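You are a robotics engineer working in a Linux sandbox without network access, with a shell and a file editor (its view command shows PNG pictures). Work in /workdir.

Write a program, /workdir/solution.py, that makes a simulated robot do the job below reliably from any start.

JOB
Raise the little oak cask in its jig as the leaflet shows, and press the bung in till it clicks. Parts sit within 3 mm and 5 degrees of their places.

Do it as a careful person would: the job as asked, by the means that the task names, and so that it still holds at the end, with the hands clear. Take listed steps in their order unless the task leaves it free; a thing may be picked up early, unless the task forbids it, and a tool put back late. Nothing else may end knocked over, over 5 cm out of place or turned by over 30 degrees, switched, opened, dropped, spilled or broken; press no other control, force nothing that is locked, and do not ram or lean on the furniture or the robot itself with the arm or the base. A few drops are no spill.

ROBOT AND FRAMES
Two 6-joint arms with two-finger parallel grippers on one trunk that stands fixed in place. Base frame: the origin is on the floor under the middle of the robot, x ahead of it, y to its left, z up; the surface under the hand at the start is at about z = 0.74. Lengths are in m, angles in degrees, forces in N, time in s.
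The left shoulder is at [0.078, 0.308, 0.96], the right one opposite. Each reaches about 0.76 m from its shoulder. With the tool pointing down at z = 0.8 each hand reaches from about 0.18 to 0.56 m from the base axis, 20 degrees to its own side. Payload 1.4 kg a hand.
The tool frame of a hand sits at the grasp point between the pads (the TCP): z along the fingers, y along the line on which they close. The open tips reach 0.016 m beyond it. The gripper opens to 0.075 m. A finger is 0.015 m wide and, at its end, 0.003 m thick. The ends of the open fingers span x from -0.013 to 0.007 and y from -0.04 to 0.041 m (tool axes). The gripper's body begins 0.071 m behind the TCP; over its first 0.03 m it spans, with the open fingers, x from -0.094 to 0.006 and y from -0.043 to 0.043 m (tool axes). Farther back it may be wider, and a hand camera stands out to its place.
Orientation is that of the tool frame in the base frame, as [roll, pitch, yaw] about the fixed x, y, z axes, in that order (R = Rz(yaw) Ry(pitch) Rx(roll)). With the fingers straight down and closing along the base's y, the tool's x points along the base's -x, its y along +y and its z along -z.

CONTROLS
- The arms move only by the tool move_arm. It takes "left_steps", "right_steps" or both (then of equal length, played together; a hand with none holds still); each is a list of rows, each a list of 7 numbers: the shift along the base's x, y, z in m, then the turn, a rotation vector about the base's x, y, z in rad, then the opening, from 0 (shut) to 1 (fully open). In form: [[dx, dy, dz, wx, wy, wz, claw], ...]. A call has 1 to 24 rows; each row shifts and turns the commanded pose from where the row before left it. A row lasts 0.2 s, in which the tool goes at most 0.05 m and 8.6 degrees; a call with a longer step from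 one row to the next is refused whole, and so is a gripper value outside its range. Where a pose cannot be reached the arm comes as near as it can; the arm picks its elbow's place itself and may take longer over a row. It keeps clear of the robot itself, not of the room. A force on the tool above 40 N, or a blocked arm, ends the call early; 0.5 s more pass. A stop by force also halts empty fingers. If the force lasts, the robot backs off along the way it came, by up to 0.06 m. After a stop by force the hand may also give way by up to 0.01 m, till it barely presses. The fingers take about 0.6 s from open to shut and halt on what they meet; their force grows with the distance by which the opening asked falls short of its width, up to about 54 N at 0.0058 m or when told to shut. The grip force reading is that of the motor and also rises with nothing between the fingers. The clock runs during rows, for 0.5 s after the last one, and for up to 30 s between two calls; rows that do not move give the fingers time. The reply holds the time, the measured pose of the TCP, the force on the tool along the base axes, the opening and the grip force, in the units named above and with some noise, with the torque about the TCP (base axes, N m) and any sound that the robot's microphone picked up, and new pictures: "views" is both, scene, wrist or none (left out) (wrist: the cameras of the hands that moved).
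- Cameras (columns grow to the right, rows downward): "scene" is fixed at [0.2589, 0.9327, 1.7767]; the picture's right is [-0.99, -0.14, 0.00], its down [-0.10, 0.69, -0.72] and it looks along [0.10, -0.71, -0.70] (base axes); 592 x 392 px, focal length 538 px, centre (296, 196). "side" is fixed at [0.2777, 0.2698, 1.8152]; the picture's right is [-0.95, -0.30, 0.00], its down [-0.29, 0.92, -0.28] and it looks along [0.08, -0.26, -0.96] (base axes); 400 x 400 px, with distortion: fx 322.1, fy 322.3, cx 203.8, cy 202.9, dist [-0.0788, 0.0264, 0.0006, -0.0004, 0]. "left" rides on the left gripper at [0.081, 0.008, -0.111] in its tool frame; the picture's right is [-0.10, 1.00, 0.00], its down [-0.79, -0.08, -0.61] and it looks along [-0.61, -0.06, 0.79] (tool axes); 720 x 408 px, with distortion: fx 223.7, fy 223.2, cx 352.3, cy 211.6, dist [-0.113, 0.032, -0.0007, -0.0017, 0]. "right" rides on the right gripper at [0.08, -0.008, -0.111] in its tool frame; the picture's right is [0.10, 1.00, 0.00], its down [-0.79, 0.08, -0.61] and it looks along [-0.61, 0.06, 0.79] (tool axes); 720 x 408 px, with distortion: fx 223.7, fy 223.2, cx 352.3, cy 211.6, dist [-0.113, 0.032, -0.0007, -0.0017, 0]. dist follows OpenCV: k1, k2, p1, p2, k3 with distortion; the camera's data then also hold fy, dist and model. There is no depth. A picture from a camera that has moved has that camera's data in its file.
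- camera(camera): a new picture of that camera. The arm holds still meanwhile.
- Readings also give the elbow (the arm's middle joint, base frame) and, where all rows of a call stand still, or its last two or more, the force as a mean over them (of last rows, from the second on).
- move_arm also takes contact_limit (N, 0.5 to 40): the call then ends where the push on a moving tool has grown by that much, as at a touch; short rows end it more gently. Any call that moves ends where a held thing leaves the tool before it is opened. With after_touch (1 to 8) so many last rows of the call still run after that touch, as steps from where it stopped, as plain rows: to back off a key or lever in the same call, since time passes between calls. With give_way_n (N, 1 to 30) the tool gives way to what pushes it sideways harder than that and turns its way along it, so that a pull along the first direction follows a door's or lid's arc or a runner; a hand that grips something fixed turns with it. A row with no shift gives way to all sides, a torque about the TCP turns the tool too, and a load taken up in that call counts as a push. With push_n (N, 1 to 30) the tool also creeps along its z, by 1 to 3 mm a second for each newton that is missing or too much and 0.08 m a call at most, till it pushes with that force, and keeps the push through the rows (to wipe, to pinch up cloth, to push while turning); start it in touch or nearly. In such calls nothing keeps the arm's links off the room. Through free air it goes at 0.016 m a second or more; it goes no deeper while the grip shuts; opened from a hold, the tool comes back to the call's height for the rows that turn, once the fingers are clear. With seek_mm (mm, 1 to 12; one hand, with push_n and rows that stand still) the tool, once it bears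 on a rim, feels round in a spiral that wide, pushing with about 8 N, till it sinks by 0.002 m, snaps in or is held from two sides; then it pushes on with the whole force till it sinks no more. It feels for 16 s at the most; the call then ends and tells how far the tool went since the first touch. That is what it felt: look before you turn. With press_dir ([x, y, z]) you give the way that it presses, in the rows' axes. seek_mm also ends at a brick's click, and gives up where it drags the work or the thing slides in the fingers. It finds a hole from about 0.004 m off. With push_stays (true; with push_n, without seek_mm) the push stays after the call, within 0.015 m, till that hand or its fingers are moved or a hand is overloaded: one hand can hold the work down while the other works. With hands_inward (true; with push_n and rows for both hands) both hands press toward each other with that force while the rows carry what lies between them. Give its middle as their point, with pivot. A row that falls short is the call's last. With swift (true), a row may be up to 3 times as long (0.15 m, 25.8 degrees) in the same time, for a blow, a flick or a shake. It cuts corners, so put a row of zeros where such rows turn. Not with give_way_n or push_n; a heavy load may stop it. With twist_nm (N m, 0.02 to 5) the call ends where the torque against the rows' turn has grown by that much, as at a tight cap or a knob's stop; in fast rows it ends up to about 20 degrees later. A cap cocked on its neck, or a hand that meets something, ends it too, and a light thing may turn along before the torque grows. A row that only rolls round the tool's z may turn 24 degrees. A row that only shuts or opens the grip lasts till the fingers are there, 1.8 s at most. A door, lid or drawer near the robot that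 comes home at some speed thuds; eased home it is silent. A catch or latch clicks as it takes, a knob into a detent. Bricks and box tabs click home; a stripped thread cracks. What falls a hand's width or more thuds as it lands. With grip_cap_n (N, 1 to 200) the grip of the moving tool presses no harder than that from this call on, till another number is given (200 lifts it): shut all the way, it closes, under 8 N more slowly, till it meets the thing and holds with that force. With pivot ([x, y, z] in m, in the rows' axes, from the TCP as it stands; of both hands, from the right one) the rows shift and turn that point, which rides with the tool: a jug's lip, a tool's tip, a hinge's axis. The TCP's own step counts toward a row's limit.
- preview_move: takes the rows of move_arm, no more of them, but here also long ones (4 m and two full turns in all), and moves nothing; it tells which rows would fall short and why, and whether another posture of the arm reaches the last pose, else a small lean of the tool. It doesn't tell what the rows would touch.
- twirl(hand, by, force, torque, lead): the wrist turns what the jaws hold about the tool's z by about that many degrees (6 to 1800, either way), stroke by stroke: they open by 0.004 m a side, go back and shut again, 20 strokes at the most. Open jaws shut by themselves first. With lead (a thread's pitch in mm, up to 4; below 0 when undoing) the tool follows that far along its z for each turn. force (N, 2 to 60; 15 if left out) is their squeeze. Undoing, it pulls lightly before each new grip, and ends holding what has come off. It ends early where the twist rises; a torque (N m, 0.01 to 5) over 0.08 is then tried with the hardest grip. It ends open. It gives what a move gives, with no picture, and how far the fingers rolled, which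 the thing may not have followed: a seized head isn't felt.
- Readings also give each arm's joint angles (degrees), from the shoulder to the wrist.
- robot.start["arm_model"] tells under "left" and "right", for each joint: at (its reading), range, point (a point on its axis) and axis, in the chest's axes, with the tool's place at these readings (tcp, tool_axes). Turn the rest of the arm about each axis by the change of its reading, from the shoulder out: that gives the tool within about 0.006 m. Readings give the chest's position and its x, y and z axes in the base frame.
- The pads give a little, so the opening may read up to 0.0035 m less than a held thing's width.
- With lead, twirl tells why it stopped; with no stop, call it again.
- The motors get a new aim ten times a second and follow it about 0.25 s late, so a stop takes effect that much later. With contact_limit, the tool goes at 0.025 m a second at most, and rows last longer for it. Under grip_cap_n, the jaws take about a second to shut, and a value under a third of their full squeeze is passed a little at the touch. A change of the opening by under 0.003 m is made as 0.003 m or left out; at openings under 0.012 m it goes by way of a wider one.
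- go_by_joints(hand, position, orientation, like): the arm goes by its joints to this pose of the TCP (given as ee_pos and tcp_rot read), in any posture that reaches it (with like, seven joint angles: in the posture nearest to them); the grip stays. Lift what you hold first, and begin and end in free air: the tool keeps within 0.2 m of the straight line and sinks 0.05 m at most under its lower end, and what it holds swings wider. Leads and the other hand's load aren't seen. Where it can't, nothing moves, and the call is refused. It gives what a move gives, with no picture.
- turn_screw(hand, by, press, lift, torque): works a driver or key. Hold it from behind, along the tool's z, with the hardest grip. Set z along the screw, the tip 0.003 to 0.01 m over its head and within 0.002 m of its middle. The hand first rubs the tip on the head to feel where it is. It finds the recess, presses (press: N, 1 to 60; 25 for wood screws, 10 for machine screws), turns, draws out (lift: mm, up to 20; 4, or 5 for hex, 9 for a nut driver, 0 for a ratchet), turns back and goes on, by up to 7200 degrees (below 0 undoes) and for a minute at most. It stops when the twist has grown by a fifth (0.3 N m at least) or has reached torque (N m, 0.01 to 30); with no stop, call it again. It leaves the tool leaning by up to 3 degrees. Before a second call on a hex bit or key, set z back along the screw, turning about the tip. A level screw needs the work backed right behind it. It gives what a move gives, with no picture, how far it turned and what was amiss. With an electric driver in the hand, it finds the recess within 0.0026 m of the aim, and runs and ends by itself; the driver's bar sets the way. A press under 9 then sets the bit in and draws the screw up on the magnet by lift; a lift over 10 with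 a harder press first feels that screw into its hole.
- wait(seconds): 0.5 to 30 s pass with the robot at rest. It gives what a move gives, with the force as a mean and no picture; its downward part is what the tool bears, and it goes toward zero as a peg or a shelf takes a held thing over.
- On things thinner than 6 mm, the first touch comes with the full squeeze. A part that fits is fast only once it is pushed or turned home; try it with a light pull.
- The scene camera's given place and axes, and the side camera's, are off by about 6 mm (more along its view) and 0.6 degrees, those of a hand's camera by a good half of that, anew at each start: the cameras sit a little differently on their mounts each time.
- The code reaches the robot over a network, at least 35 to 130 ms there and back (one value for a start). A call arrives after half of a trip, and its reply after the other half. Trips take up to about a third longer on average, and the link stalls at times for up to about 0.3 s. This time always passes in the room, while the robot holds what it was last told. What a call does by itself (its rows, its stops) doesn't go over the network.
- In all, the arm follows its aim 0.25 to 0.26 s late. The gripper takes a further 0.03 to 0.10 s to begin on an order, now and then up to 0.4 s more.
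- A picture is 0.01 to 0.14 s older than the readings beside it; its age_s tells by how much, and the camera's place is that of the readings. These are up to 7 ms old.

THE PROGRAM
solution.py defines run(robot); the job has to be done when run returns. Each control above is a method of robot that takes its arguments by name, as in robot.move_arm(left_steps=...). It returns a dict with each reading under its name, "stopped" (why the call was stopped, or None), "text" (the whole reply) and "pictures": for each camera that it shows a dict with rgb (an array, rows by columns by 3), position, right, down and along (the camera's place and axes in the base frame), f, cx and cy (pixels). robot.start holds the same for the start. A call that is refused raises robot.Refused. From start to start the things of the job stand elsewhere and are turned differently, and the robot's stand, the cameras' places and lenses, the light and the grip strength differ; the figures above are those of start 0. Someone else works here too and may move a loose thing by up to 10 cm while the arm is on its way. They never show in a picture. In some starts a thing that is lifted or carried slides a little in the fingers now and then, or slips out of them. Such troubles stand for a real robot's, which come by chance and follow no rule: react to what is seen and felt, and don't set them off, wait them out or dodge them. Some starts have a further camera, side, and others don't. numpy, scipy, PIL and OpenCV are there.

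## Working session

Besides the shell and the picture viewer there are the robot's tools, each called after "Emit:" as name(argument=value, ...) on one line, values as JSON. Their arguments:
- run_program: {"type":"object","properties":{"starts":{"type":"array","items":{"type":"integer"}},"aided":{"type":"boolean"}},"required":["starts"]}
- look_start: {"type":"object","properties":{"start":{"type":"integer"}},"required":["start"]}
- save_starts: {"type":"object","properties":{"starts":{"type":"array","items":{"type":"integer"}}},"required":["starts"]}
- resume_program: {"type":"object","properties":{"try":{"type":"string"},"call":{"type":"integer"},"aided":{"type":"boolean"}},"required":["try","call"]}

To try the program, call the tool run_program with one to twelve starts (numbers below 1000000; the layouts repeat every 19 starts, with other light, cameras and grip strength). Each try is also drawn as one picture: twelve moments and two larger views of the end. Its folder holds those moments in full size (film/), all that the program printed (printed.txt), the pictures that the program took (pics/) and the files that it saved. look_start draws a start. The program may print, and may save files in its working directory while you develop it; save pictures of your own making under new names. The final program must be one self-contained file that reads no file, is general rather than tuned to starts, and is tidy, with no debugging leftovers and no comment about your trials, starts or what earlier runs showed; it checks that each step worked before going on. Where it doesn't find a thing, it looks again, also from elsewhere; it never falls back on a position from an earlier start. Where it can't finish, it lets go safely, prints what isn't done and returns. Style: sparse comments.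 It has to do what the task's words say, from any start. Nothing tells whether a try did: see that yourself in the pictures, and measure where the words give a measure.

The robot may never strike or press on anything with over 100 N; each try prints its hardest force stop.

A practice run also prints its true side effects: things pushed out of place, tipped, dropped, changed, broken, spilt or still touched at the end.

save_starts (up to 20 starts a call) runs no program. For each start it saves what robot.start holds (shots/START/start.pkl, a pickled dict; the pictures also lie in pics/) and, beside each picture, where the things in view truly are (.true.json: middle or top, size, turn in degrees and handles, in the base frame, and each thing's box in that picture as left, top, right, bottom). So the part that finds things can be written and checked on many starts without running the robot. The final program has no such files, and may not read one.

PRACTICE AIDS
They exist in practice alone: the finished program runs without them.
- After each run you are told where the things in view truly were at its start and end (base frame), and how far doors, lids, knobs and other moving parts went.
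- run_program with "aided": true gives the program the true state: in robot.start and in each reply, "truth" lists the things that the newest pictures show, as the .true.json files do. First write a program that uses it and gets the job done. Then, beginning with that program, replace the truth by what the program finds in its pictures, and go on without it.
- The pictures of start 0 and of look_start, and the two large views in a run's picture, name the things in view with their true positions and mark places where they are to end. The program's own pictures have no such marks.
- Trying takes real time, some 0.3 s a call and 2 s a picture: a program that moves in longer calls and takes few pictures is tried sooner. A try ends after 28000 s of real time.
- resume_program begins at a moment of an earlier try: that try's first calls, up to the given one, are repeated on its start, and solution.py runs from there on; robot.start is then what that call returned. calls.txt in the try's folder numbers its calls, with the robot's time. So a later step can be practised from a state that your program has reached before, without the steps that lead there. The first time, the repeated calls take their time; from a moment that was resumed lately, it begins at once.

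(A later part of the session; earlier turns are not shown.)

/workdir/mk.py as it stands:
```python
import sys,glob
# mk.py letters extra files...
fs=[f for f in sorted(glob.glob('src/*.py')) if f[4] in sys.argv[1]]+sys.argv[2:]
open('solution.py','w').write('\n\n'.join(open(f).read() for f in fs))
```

View /workdir/v/a.png

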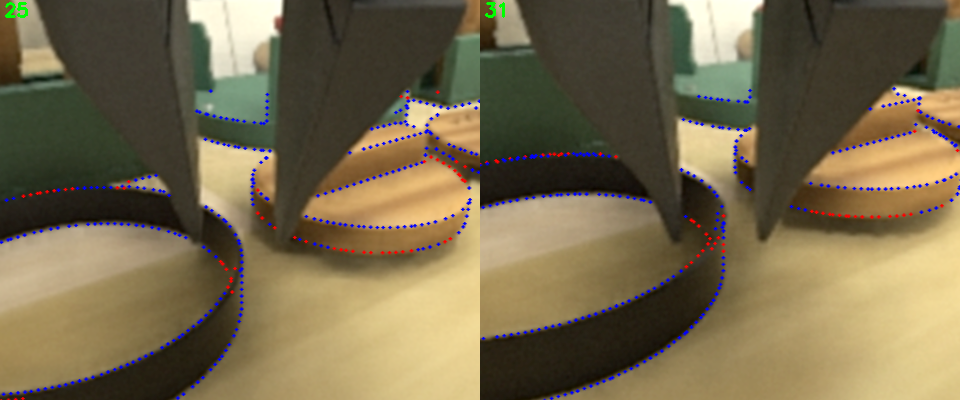

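```bash
cd /workdir; ls; wc -l src/*.py; cat go.sh
```

```text
aim.py
ba.py
ba0.py
ba1.pkl
ba1.py
ba2.pkl
ba2.py
bah.pkl
bah.py
base.py
c1.txt
c2.txt
cal2.py
cal_1.pkl
cal_12.pkl
cal_14.pkl
cal_2.pkl
cal_3.pkl
cal_9.pkl
calib.py
calib0.py
colour.pkl
dev.py
exp
fake.py
fit.py
fit1.py
fit2.py
geo.py
go.sh
lib.py
mk.py
mont.py
pics
plot.py
poses.pkl
rect.py
runs
see.py
shots
shots.py
showv.py
solution.py
src
src_old1
start0
t1.py
t2.py
t3.py
t4.py
t5.py
t6.py
t7.py
t8.py
t9.py
v
vis.py
world.py
zoom.py
zv.py
   66 src/a_math.py
   66 src/b_chain.py
   96 src/c_arm.py
  232 src/d_mesh.py
   74 src/e_kit.py
  172 src/f_track.py
   99 src/g_hand.py
   52 src/h_room.py
  132 src/i_bench.py
  130 src/j_move.py
   92 src/k_grip.py
  183 src/l_job.py
 1394 total
#!/bin/bash
# go.sh [UNTIL] [run step]
python3 mk.py abcdefghijklmnopq exp/devrun.py
[ -n "$1" ] && sed -i "s/UNTIL=99/UNTIL=$1/" solution.py
[ -n "$2" ] && sed -i "s/RESUME=None/RESUME=('$2',$3)/" solution.py && grep "STEP $3\b" runs/$2/notes.txt
python3 -c "import ast;ast.parse(open('solution.py').read())"
```

```bash
cd /workdir; cat src/a_math.py src/b_chain.py src/c_arm.py
```

```text
from itertools import product

import cv2
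import numpy as np
from scipy.optimize import linear_sum_assignment
from scipy.sparse.csgraph import dijkstra
from scipy.spatial import ConvexHull
from scipy.spatial.distance import cdist
from scipy.spatial.transform import Rotation as Rot

MM = 0.001
inv = np.linalg.inv
norm = np.linalg.norm


def pose(p=(0, 0, 0), R=np.eye(3)):
    T = np.zeros(np.broadcast_shapes(np.shape(p)[:-1], np.shape(R)[:-2]) + (4, 4))
    T[..., :3, :3], T[..., :3, 3], T[..., 3, 3] = R, p, 1
    return T


def turn(axis, deg):
    return Rot.from_euler(axis, deg, degrees=True).as_matrix()


def apply(T, X):
    return np.asarray(X) @ T[:3, :3].T + T[:3, 3]


def twist(v):
    return pose(v[..., :3], Rot.from_rotvec(v[..., 3:]).as_matrix())


def gap(A, B):
    """Shift and rotation vector, in the outer frame, that take pose A to pose B."""
    return np.r_[B[:3, 3] - A[:3, 3], Rot.from_matrix(B[:3, :3] @ A[:3, :3].T).as_rotvec()]


def nudge(T, v):
    return pose(T[..., :3, 3] + v[..., :3], Rot.from_rotvec(v[..., 3:]).as_matrix() @ T[..., :3, :3])


def spread(shift_mm, turn_deg):
    return np.r_[np.broadcast_to(shift_mm, 3) * MM, np.radians(np.broadcast_to(turn_deg, 3))]


def raised(T, dz):
    return pose((0, 0, dz)) @ T


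def downward(yaw, lean=0):
    """Tool axes with the fingers down, leaning towards the heading yaw."""
    return turn('yz', [180 - lean, yaw])


def wrap(deg):
    return (deg + 180) % 360 - 180


def polar(r, deg):
    return np.array([r * np.cos(np.radians(deg)), r * np.sin(np.radians(deg)), 0])


def box(*spans):
    """All combinations of the values."""
    return np.stack(np.meshgrid(*spans, indexing='ij'), -1).reshape(-1, len(spans))
class Chain:
    """Kinematics of one arm: a turntable, three parallel joints and a two-joint wrist."""
    USED = [0, 1, 3, 4, 5, 6]

    def __init__(self, model, chest):
        self.zero = np.array(model['at'])[self.USED]
        self.range = np.array(model['range'])[self.USED]
        self.point = apply(chest, np.array(model['point'])[self.USED])
        axis = np.array(model['axis'])[self.USED] @ chest[:3, :3].T
        self.axis = axis / norm(axis, axis=1)[:, None]
        self.tool = chest @ pose(model['tcp'], Rot.from_matrix(np.array(model['tool_axes']).T).as_matrix())
        self.cross = np.cross(np.eye(3), self.axis[:, None])
        self.tool, self.point, self.axis = self.frames(np.array([0, 0, 90, 0, 90, 0]))
        self.zero = np.array([0., 0, 90, 0, 90, 0])
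        self.cross = np.cross(np.eye(3), self.axis[:, None])
        p, a = self.point, self.axis
        wrist = p[4] + a[4] * ((p[5] - p[4]) @ a[4])
        self.wrist = apply(inv(self.tool), wrist)
        links = np.diff(np.vstack([p[1:4], wrist])[:, ::2], axis=0)
        self.length, self.slant = norm(links, axis=1), np.arctan2(*links.T)

    def frames(self, q):
        """Tool pose, and a point and the direction of each joint axis, for one posture or a stack of them."""
        angles = np.radians(q - self.zero)[..., None, None]
        R = np.eye(3) + np.sin(angles) * self.cross + (1 - np.cos(angles)) * (self.cross @ self.cross)
        links = pose(self.point - np.einsum('...kij,kj->...ki', R, self.point), R)
        for k in range(1, 6):
            links[..., k, :, :] = links[..., k - 1, :, :] @ links[..., k, :, :]
        points, axes = (np.einsum('...kij,kj->...ki', links[..., :3, :3], v) for v in (self.point, self.axis))
        return links[..., 5, :, :] @ self.tool, points + links[..., :3, 3], axes

    def fk(self, q):
        return self.frames(q)[0]

    def jacobian(self, q, at=None):
        """Shift of a point that rides with the tool, and the tool's turn, for a degree of each joint."""
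        T, points, axes = self.frames(q)
        return np.radians(np.hstack([np.cross(axes, (T[:3, 3] if at is None else at) - points), axes]).T)

    def ik(self, T):
        """Elbow-up joint angles for one pose or a stack of them; NaN beyond reach."""
        R = T[..., :3, :3]
        w = T[..., :3, 3] + R @ self.wrist - self.point[0]
        heading = np.arctan2(w[..., 1], w[..., 0])
        ahead = np.stack([np.cos(heading), np.sin(heading), 0 * heading], -1)
        side = np.cross([0, 0, 1], ahead)
        z = R[..., 2]
        pitch = np.arctan2((z * ahead).sum(-1), z[..., 2]) % (2 * np.pi)
        normal = ahead * np.cos(pitch)[..., None] - np.array([0, 0, 1]) * np.sin(pitch)[..., None]
        shoulder = self.point[1] - self.point[0]
        l1, l2, l3 = self.length
        x = np.hypot(w[..., 0], w[..., 1]) - shoulder[0] - l3 * np.sin(pitch)
        y = w[..., 2] - shoulder[2] - l3 * np.cos(pitch)
        c = (x * x + y * y - l1 * l1 - l2 * l2) / (2 * l1 * l2)
        bend = np.arccos(np.where(np.abs(c) < 1, c, np.nan))
        upper = np.arctan2(x, y) - np.arctan2(l2 * np.sin(bend), l1 + l2 * np.cos(bend))
        q2 = upper - self.slant[0]
        q3 = upper + bend - self.slant[1] - q2
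        hand = self.axis[0, 2]
        roll = np.arctan2(-(R[..., 1] * normal).sum(-1), (R[..., 0] * normal).sum(-1))
        q = [heading * hand, q2, q3, pitch - self.slant[2] - q2 - q3, -np.arcsin((z * side).sum(-1)) * hand, roll * hand]
        return np.degrees(np.stack(q, -1)) + self.zero

    def margin(self, q):
        """Degrees left to the nearest joint limit."""
        return np.nan_to_num(np.minimum(q - self.range[:, 0], self.range[:, 1] - q), nan=-99).min(-1)
OPEN = 0.075
# For each joint, in degrees: its lag in motion, its free play, the kick that frees it, and the scatter of a small step.
FRICTION = np.array([0.35, 1.1, 1.0, 0.85, 0.62, 0.52])
PLAY = np.array([0.175, 0.075, 0.01, 0.03, 0.1, 0.07])
STICTION = np.array([0.5, 2.0, 1.5, 1.1, 0.85, 0.8])
SCATTER = np.array([0.1, 0.1, 0.14, 0.08, 0.05, 0.05])


class Halted(Exception):
    """The robot ended a call early."""


class Arm:
    """One arm, driven in joint space so that the joints' friction and play can be made up for."""

    def __init__(self, robot, name):
        self.robot, self.name = robot, name
        self.chain = Chain(robot.start['arm_model'][name], pose(robot.start['chest position']))
        self.aim, self.misfits = self.reading(robot.start), []
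        self.q = self.motor = self.angles(robot.start)
        self.reply, self.width, self.opening = robot.start, robot.start[name + '_width'], OPEN
        self.lag, self.kick = np.outer([-1, 1], FRICTION + PLAY), np.array([STICTION, STICTION])

    def reading(self, reply):
        return pose(reply[self.name + '_ee_pos'], turn('xyz', reply[self.name + '_tcp_rot']))

    def angles(self, reply):
        """The motors' angles, refined by the reading of the tool's pose."""
        q, noise = np.array(reply[self.name + '_joint angles'])[Chain.USED], spread(0.17, 0.04)
        miss, J = gap(self.chain.fk(q), self.reading(reply)), self.chain.jacobian(q) / noise[:, None]
        self.misfits.append(miss * [1, 1, 1, 0, 0, 0])
        self.bias = np.mean(self.misfits, 0)
        return q + np.linalg.solve(J.T @ J + np.eye(6) / 0.035 ** 2, J.T @ ((miss - self.bias) / noise))

    def read(self, reply):
        self.reply, self.width = reply, reply[self.name + '_width']
        before, self.motor = self.motor, self.angles(reply)
        moved = np.where(np.abs(self.motor - before) > 0.08, self.motor - before, 0)
        self.q = self.motor + np.clip(self.q - before - moved, -PLAY, PLAY)

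    def call(self, rows, **options):
        rows = [[*np.array(v, float).tolist(), float(self.opening / OPEN)] for v in rows]
        self.read(self.robot.move_arm(**{self.name + '_steps': rows}, **options))
        if self.reply['stopped'] or 'now the measured' in self.reply['text']:
            self.aim = self.reading(self.reply)
            raise Halted(self.reply['stopped'] or 'a pose was out of reach')

    def send(self, aims, **options):
        rows = []
        for T in nudge(self.chain.fk(np.array(aims)), self.bias):
            v = gap(self.aim, T)
            n = int(max(norm(v[:3]) / 0.048, norm(v[3:]) / 0.145)) + 1
            rows += [v / n] * n
            self.aim = T
        for part in np.array_split(rows, (len(rows) + 23) // 24):
            self.call(part, **options)

    def follow(self, path, rest=3, learn=False, **options):
        """Goes along joint angles, one for each row, leading every joint by its lag."""
        aims, last, begun, way = [], self.q, self.q, np.zeros(6)
        idle = self.lag.mean(0) + self.motor - self.q
        for q in path:
            now = np.where(np.abs(q - last) > 0.02, np.sign(q - last), way)
            begun, way = np.where(now == way, begun, last), now
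            lead = np.where(way == 0, idle, np.where(way > 0, self.lag[1], self.lag[0]))
            aims += [q + lead] if aims else [last + lead, q + lead]
            last = q
        self.send(aims + aims[-1:] * rest, **options)
        moved = (self.motor - begun) * way > 0.5
        self.q = np.where(moved, self.motor - way * PLAY, self.q)
        if learn:
            self.lag[(way > 0).astype(int), np.arange(6)] += 0.25 * moved * np.clip(last - self.q, -0.6, 0.6)

    def tap(self, change):
        """Small steps of some joints, each by a kick that lasts one row."""
        way, joints = np.sign(change), np.arange(6)
        side, before = (way > 0).astype(int), self.motor
        goal = np.where(way == 0, self.motor, self.q + change + way * PLAY)
        size = np.abs(goal - before)
        rest = goal + self.lag.mean(0)
        kick = way * (self.kick[side, joints] + 1.8 * np.minimum(size, 0.7))
        rest[0], kick[0] = rest[0] + way[0] * FRICTION[0], 0
        self.send([rest + kick, rest, rest, rest])
        self.kick[side, joints] += np.abs(way) * np.clip(0.7 * (size - (self.motor - before) * way), -0.2, 0.2)
        self.kick = np.clip(self.kick, 0.6 * STICTION, 1.4 * STICTION)

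    def relax(self):
        self.send([self.motor + self.lag.mean(0)])

    def fingers(self, opening, **options):
        self.opening = min(opening, OPEN)
        self.call(np.zeros((2, 6)), **options)

    def photo(self):
        self.call(np.zeros((1, 6)), views='wrist')
        return Picture(self.reply['pictures'][self.name])
```

```bash
cd /workdir; cat src/d_mesh.py src/e_kit.py
```

```text
TABLE_Z = 0.74
TABLE, GREEN, OAK, CHAR, BLACK, STEEL, RED, FINGER, HIDDEN = range(9)
# Log colour of each material against the table's, and how much darker its upright faces are.
COLOUR = np.array([(0, 0, 0), (-0.76, -0.44, -0.38), (-0.04, -0.16, -0.3), (-1.0, -1.05, -1.1), (-1.02, -1.04, -1.04),
                   (-0.07, 0.04, 0.26), (-0.18, -0.8, -0.72), (-1.1, -1.1, -1.1), (0, 0, 0)])
SHADE = np.outer([0, 0.34, 0.5, 0.2, 0.39, 0.53, 0.55, 0, 0], [0.85, 0.95, 1.25])
BACKDROPS = np.array([(0, 0, 0), (0, 0, 0), (0.1, 0.2, 0.4), (-0.85, -0.8, -0.6), (-0.85, -0.8, -0.6)])
CONTRAST = np.array([(1, 1, 1), (8, -8, 0), (3, 3, -6)])


class Mesh:
    """Closed triangle mesh that knows which two faces meet at each edge."""

    def __init__(self, *pieces):
        starts = np.cumsum([0] + [len(p[0]) for p in pieces])
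        self.V = np.vstack([p[0] for p in pieces])
        self.F = np.vstack([p[1] + s for p, s in zip(pieces, starts)])
        self.stuff = np.concatenate([p[2] for p in pieces])
        a, b, c = self.V[self.F.T]
        n = np.cross(b - a, c - a)
        self.N = n / (norm(n, axis=1)[:, None] + 1e-15)
        faces = {}
        for i, f in enumerate(self.F.tolist()):
            for k in range(3):
                faces.setdefault(tuple(sorted((f[k], f[k - 1]))), []).append(i)
        faces = {e: f for e, f in faces.items() if len(f) == 2}
        self.E, self.EF = np.array(list(faces)), np.array(list(faces.values()))
        self.sharp = (np.einsum('ij,ij->i', *self.N[self.EF.T]) < 0.85) | (np.ptp(self.stuff[self.EF], axis=1) > 0)
        a, b = self.V[self.E[self.sharp].T]
        dots = np.vstack([a + (b - a) * t for t in np.linspace(0, 1, 13)])
        dots = dots[np.argsort(-dots[:, 2], kind='stable')]
        self.dots = dots[np.unique((dots / 0.006).round(), axis=0, return_index=True)[1]]


def ears(outline):
    """Triangles that fill a flat, possibly concave outline."""
    P = outline - outline.mean(0)
    normal = np.cross(P, np.roll(P, -1, 0)).sum(0)
    left, out = list(range(len(P))), []

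    def area(a, b, c):
        return np.cross(P[b] - P[a], P[c] - P[a]) @ normal

    while len(left) > 3:
        corners = [(left[i - 2], left[i - 1], left[i]) for i in range(len(left))]
        free = [(a, b, c) for a, b, c in corners if area(a, b, c) > 1e-16 and not any(
            min(area(a, b, k), area(b, c, k), area(c, a, k)) > -1e-16 for k in left if k not in (a, b, c))]
        out.append(min(free or corners, key=lambda t: norm(P[t[0]] - P[t[2]])))
        left.remove(out[-1][1])
    return out + [tuple(left)]


def loft(rings, stuff, ring=False):
    """Skin over a stack of outlines, closed into a ring or by a cap at both ends."""
    rings = np.array(rings, float)
    n, m = rings.shape[:2]
    stuff = np.broadcast_to(stuff, m)
    F, S = [], []
    for i in range(n if ring else n - 1):
        for k in range(m):
            a, b = i * m + k, i * m + (k + 1) % m
            c, d = (i + 1) % n * m + (k + 1) % m, (i + 1) % n * m + k
            F += [(a, b, c), (a, c, d)]
            S += [stuff[k]] * 2
    if not ring:
        for a, b, c in ears(rings[0]):
            F += [(a, c, b), tuple((n - 1) * m + np.array([a, b, c]))]
            S += [stuff[0]] * 2
    V, F = rings.reshape(-1, 3), np.array(F)
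    if np.linalg.det(V[F] - V.mean(0)).sum() < 0:
        F = F[:, ::-1]
    return V, F, np.array(S)


def lathe(profile, stuff, n=48):
    a = np.arange(n) * 2 * np.pi / n
    return loft([[(r * np.cos(t), r * np.sin(t), z) for r, z in profile] for t in a], stuff, ring=True)


def moved(piece, T):
    return apply(T, piece[0]), piece[1], piece[2]


class Lens:
    def __init__(self, pic):
        self.f = np.array([pic['f'], pic.get('fy', pic['f'])])
        self.c = np.array([pic['cx'], pic['cy']])
        self.k = np.array(pic.get('dist', [0] * 5), float)
        self.size = np.array(pic['rgb'].shape[1::-1])

    def pixels(self, X):
        z = np.maximum(X[..., 2], 1e-3)
        x, y = X[..., 0] / z, X[..., 1] / z
        k1, k2, p1, p2, k3 = self.k
        r = x * x + y * y
        g = 1 + r * (k1 + r * (k2 + r * k3))
        return np.stack([x * g + 2 * p1 * x * y + p2 * (r + 2 * x * x),
                         y * g + 2 * p2 * x * y + p1 * (r + 2 * y * y)], -1) * self.f + self.c

    def rays(self, uv):
        uv = np.array(uv, float).reshape(-1, 1, 2)
        K = np.array([[self.f[0], 0, self.c[0]], [0, self.f[1], self.c[1]], [0, 0, 1]])
        n = cv2.undistortPointsIter(uv, K, self.k, None, None, (1, 25, 0)) if len(uv) else uv
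        return np.c_[n.reshape(-1, 2), np.ones(len(n))]

    def inside(self, uv, margin):
        return np.all((uv > margin) & (uv < self.size - 1 - margin), -1)


def camera_pose(pic):
    axes = np.array([pic['right'], pic['down'], pic['along']], float).T
    return pose(pic['position'], Rot.from_matrix(axes).as_matrix())


class Scene:
    """Meshes at their poses, as one camera sees them."""

    def __init__(self, lens, camera, placed):
        self.lens, self.camera, self.placed, self.front = lens, camera, [], []
        faces = []
        for i, (mesh, T) in enumerate(placed):
            C = inv(camera) @ T
            front = np.einsum('ij,ij->i', mesh.N, inv(C)[:3, 3] - mesh.V[mesh.F[:, 0]]) > 0
            P = apply(C, mesh.V)[mesh.F]
            keep = front & (P[..., 2].min(1) > 0.008) & (np.abs(np.linalg.det(P)) > 1e-15)
            faces.append((P[keep], mesh.stuff[keep], mesh.N[keep] @ T[2, :3], np.full(keep.sum(), i)))
            self.placed.append((mesh, C))
            self.front.append(front)
        P, stuff, up, owner = map(np.concatenate, zip(*faces))
        self.stuff, self.up, self.owner = np.r_[stuff, TABLE], np.r_[up, 1], np.r_[owner, -1]
        flat = (P[..., :2] / P[..., 2:]).astype('f4')
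        self.low, self.high = flat.min(1), flat.max(1)
        self.solve = inv(P.transpose(0, 2, 1))

    def cast(self, rays):
        """Depth at which each ray (z = 1) first meets a face, and that face; -1 is the background."""
        depth, face = np.full(len(rays), np.inf), np.full(len(rays), -1)
        order = np.argsort(rays[:, 0])
        for part in np.array_split(order, len(order) // 150 + 1) if len(order) else []:
            xy = rays[part, :2].astype('f4')
            near = np.flatnonzero(((self.high >= xy.min(0)) & (self.low <= xy.max(0))).all(1))
            (x, y), lo, hi = xy.T[:, :, None], self.low[near], self.high[near]
            i, j = np.nonzero((x >= lo[:, 0]) & (x <= hi[:, 0]) & (y >= lo[:, 1]) & (y <= hi[:, 1]))
            i, j = part[i], near[j]
            w = np.einsum('nij,nj->ni', self.solve[j], rays[i])
            hit = w.min(1) >= 0
            z = 1 / w[hit].sum(1)
            far_first = np.argsort(-z)
            i = i[hit][far_first]
            depth[i], face[i] = z[far_first], j[hit][far_first]
        return depth, face

    def outline(self, index, spacing=3.0):
        """Points on the visible edges of one mesh, with the step in colour to be expected across each."""
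        mesh, C = self.placed[index]
        front = self.front[index][mesh.EF]
        edges = np.flatnonzero((front[:, 0] != front[:, 1]) | (front.all(1) & mesh.sharp))
        ends = apply(C, mesh.V[mesh.E[edges]])
        uv = self.lens.pixels(ends)
        ok = (ends[..., 2].min(1) > 0.015) & self.lens.inside(uv, -80).all(1)
        edges, uv = edges[ok], uv[ok]
        length = np.r_[0, np.cumsum(norm(uv[:, 1] - uv[:, 0], axis=1))]
        at = np.arange(spacing / 2, length[-1], spacing)
        k = np.searchsorted(length, at) - 1
        edge, t = edges[k], ((at - length[k]) / (length[k + 1] - length[k]))[:, None]
        a, b = mesh.V[mesh.E[edge].T]
        X = a + (b - a) * t
        P = apply(C, X)
        uv = self.lens.pixels(P)
        d = self.lens.pixels(apply(C, X + (b - a) * 0.01)) - uv
        normal = d[:, ::-1] * [1, -1] / (norm(d, axis=1)[:, None] + 1e-12)
        ok = self.lens.inside(uv, 4)
        ok[ok] = self.cast(P[ok] / P[ok, 2:])[0] > P[ok, 2] - 4e-4
        rise = apply(self.camera, P)[:, 2] - self.camera[2, 3]
        high = self.camera[2, 3] + rise - TABLE_Z > -0.07 * rise / norm(P, axis=1)
        out = select(dict(X=X, uv=uv, normal=normal, high=high, edge=edge, t=t), ok)
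        beside = out['uv'][:, None] + out['normal'][:, None] * np.array([[-2.6], [-0.7], [0.7], [2.6]])
        face = self.cast(self.lens.rays(beside))[1].reshape(-1, 4)
        stuff = self.stuff[face]
        shade = SHADE[stuff] * (np.maximum(self.up[face], -0.2)[..., None] - 1)
        backdrop = ((stuff == TABLE) & out['high'][:, None])[..., None]
        colours = np.array([COLOUR[stuff] + shade * dim + backdrop * behind
                            for dim, behind in zip((1, 0.2, 0.6, 1, 0.2), BACKDROPS)])
        steps = np.einsum('k,vnkc->nvc', [-0.8, -0.2, 0.2, 0.8], colours)
        share = np.einsum('nkc,nc->nk', np.diff(colours[0], axis=1), steps[:, 0])
        rival = np.abs(share[:, ::2]).max(1)
        steps = steps @ CONTRAST.T
        out['step'], out['lone'], out['border'] = steps[:, 0], share[:, 1] > 2 * rival, stuff[:, 1] != stuff[:, 2]
        out['steps'] = np.where(norm(steps, axis=2, keepdims=True) > 0.7, steps, steps[:, :1])
        clear = (share[:, 1] > 0.8 * rival) & (norm(out['step'], axis=1) > 0.7)
        return select(out, clear & (stuff != HIDDEN).all(1))


def select(points, keep):
    return {k: v[keep] for k, v in points.items()}


def sample(image, uv):
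    uv = uv.astype('f4')
    return cv2.remap(image, uv[..., 0], uv[..., 1], cv2.INTER_LINEAR, borderMode=cv2.BORDER_REPLICATE)


def likeness(seen, expected):
    """How well steps in colour match the expected ones, from 0 to 1."""
    size = norm(expected, axis=-1)
    along = (seen * expected).sum(-1) / size
    astray = np.sqrt(np.maximum((seen * seen).sum(-1) - along ** 2, 0))
    return np.clip((along - 0.6 * astray) / (0.6 * size), 0, 1)


class Picture:
    def __init__(self, pic):
        self.lens = Lens(pic)
        self.rgb = cv2.GaussianBlur(pic['rgb'].astype('f4'), (0, 0), 0.6)
        self.tone = np.log(self.rgb + 12) @ CONTRAST.T.astype('f4')

    def edges(self, points, reach):
        """Offset along each point's normal to the edge that suits it best, and how well it does."""
        offsets = np.arange(-np.ceil(reach) - 2, np.ceil(reach) + 2.1, 0.5)
        n = points['normal'][:, None]
        uv = points['uv'][:, None] + n * offsets[:, None]
        rgb = sum(sample(self.rgb, uv + n[..., ::-1] * [s, -s]) for s in (-1, 0, 1)) / 3
        tone = np.log(rgb + 12) @ CONTRAST.T
        suits = likeness((tone[:, 8:] - tone[:, :-8])[:, None], points['steps'][:, :, None]).max(1)
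        slope = rgb[:, 2:] - rgb[:, :-2]
        step = rgb[:, 8:] - rgb[:, :-8]
        step /= norm(step, axis=2, keepdims=True) + 1e-6
        a, b, c = ((slope[:, k:slope.shape[1] - 6 + k] * step).sum(2) for k in (2, 3, 4))
        merit = ((b >= a) & (b > c)) * suits * np.sqrt(np.maximum(b, 0)) * np.exp(-(offsets[4:-4] / reach) ** 2)
        k = np.arange(len(merit)), merit.argmax(1)
        fine = 0.25 * (a[k] - c[k]) / np.minimum(a[k] - 2 * b[k] + c[k], -1e-6)
        return offsets[4:-4][k[1]] + np.clip(fine, -0.5, 0.5), suits[k] * (merit[k] > 0)
JIG_HEIGHT, LEDGE, STAVE_HEIGHT, RING, PITCH, RACK_FLOOR = np.array([16, 36, 140, 47, 56, 8]) * MM


def round_thing(profile, stuff, n=48):
    return lathe(np.array(profile) * MM, stuff, n)


def prism(outline, ys, stuff):
    return loft([[(x * MM, y * MM, z * MM) for x, z in outline] for y in ys], stuff)


def jig_mesh():
    post = [(73, 0), (73, 46), (64, 46), (60.4, 40), (60.4, 36), (58, 36), (58, 12), (55.4, 6), (55.4, 0)]
    posts = [moved(prism(post, (-6, 6), GREEN), pose(R=turn('z', a))) for a in range(45, 360, 90)]
    plate = [(0.1, -4), (15.5, -4), (16.4, 0), (78, 0), (78, -15.8), (0.1, -15.8)]
    return Mesh(round_thing(plate, GREEN, 64), *posts)


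def rack_piece(count):
    half = count * 28 + 3.4
    channel = [(-18.8, 0), (18.8, 0), (18.8, 49.3), (8.4, 49.3), (8.4, 8), (-8.4, 8), (-8.4, 49.3), (-18.8, 49.3)]
    return prism(channel, np.linspace(-half, half, 2 * count), GREEN)


def rack_slots(count):
    return [pose((0.0013, (k - (count - 1) / 2) * PITCH, RACK_FLOOR), turn('z', 180)) for k in range(count)]


def stave_piece():
    """The origin is the middle of the foot; x points out of the cask."""
    levels = [(0, 50.9, 2), (8, 51, 0), (15.8, 51, 0), (15.85, 53.4, 0), (33, 55.8, 0), (50, 56.2, 0),
              (50.05, 58.4, 0), (70, 59.7, 0), (90, 58.4, 0), (90.05, 56.2, 0), (107, 55.8, 0), (124.15, 53.4, 0),
              (124.2, 51, 0), (140, 51, 0)]
    rings = []
    for z, outer, inset in levels:
        arcs = [(r, a * (19.9 - np.degrees(inset / r))) for r, way in ((outer, 1), (42.7, -1))
                for a in way * np.linspace(-1, 1, 5)]
        rings.append([polar(r * MM, a) + (-RING, 0, z * MM) for r, a in arcs])
    return loft(rings, [OAK] * 5 + [CHAR] * 4 + [OAK])


def hoop_mesh(radius, height, stuff):
    return Mesh(round_thing([(radius - 1.7, 0), (radius, 0), (radius, height), (radius - 1.7, height)], stuff))


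def finger_outline(width):
    # Rows: height, back edge, front edge, inner face, outer face.
    levels = np.array([(16, -3.8, 7, 0.1, 2.7), (4, -13.8, 7.2, 0, 4.5), (-15, -30, 7.6, 0.8, 8.3),
                       (-35, -47.4, 8, 1.7, 16.4), (-57, -86, 8.4, 2.6, 24.9)]) * MM
    return np.array([[(a, i, z), (b, i, z), (b, o, z), (a, o, z)] for z, a, b, i, o in levels]) + (0, width / 2, 0)


def hand_mesh(width):
    finger = finger_outline(width) - (0.0014, 0, 0.0023)
    body = [[(x, y * (0.032 + max(width / 2, 0.025)), z) for x, y in [(-0.094, -1), (0.013, -1), (0.013, 1), (-0.094, 1)]]
            for z in (-0.13, -0.052)]
    return Mesh(loft(finger, FINGER), loft(finger * (1, -1, 1), FINGER), loft(body, HIDDEN))


MESH = {
    'jig': jig_mesh(),
    'stave': Mesh(stave_piece()),
    'long rack': Mesh(rack_piece(5)),
    'short rack': Mesh(rack_piece(4)),
    'small hoop': hoop_mesh(54, 16, BLACK),
    'large hoop': hoop_mesh(59, 14, STEEL),
    'bottom': Mesh(round_thing([(0.1, 0), (14, 0), (14, 8.5), (42, 8.5), (42, 18), (39.3, 20.7), (0.1, 20.7)], OAK),
                   prism([(-7.8, 20.7), (7.8, 20.7), (7.8, 34), (-7.8, 34)], (-31.6, 31.6), OAK)),
    'head': Mesh(round_thing([(11.6, 0), (39.3, 0), (42, 2.7), (42, 8), (52.5, 8), (52.5, 13.6), (51.2, 15.1),
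                              (19.7, 15.1), (19.7, 29), (11.6, 29)], OAK)),
    'bung': Mesh(round_thing([(0.1, 0), (8.5, 0), (11.2, 8), (11.2, 15), (13.9, 15), (13.9, 27.6), (0.1, 27.6)], RED, 24)),
}
SLOTS = {'long rack': rack_slots(5), 'short rack': rack_slots(4)}
STOCKED = Mesh(rack_piece(4), *[moved(stave_piece(), T) for T in rack_slots(4)])
```

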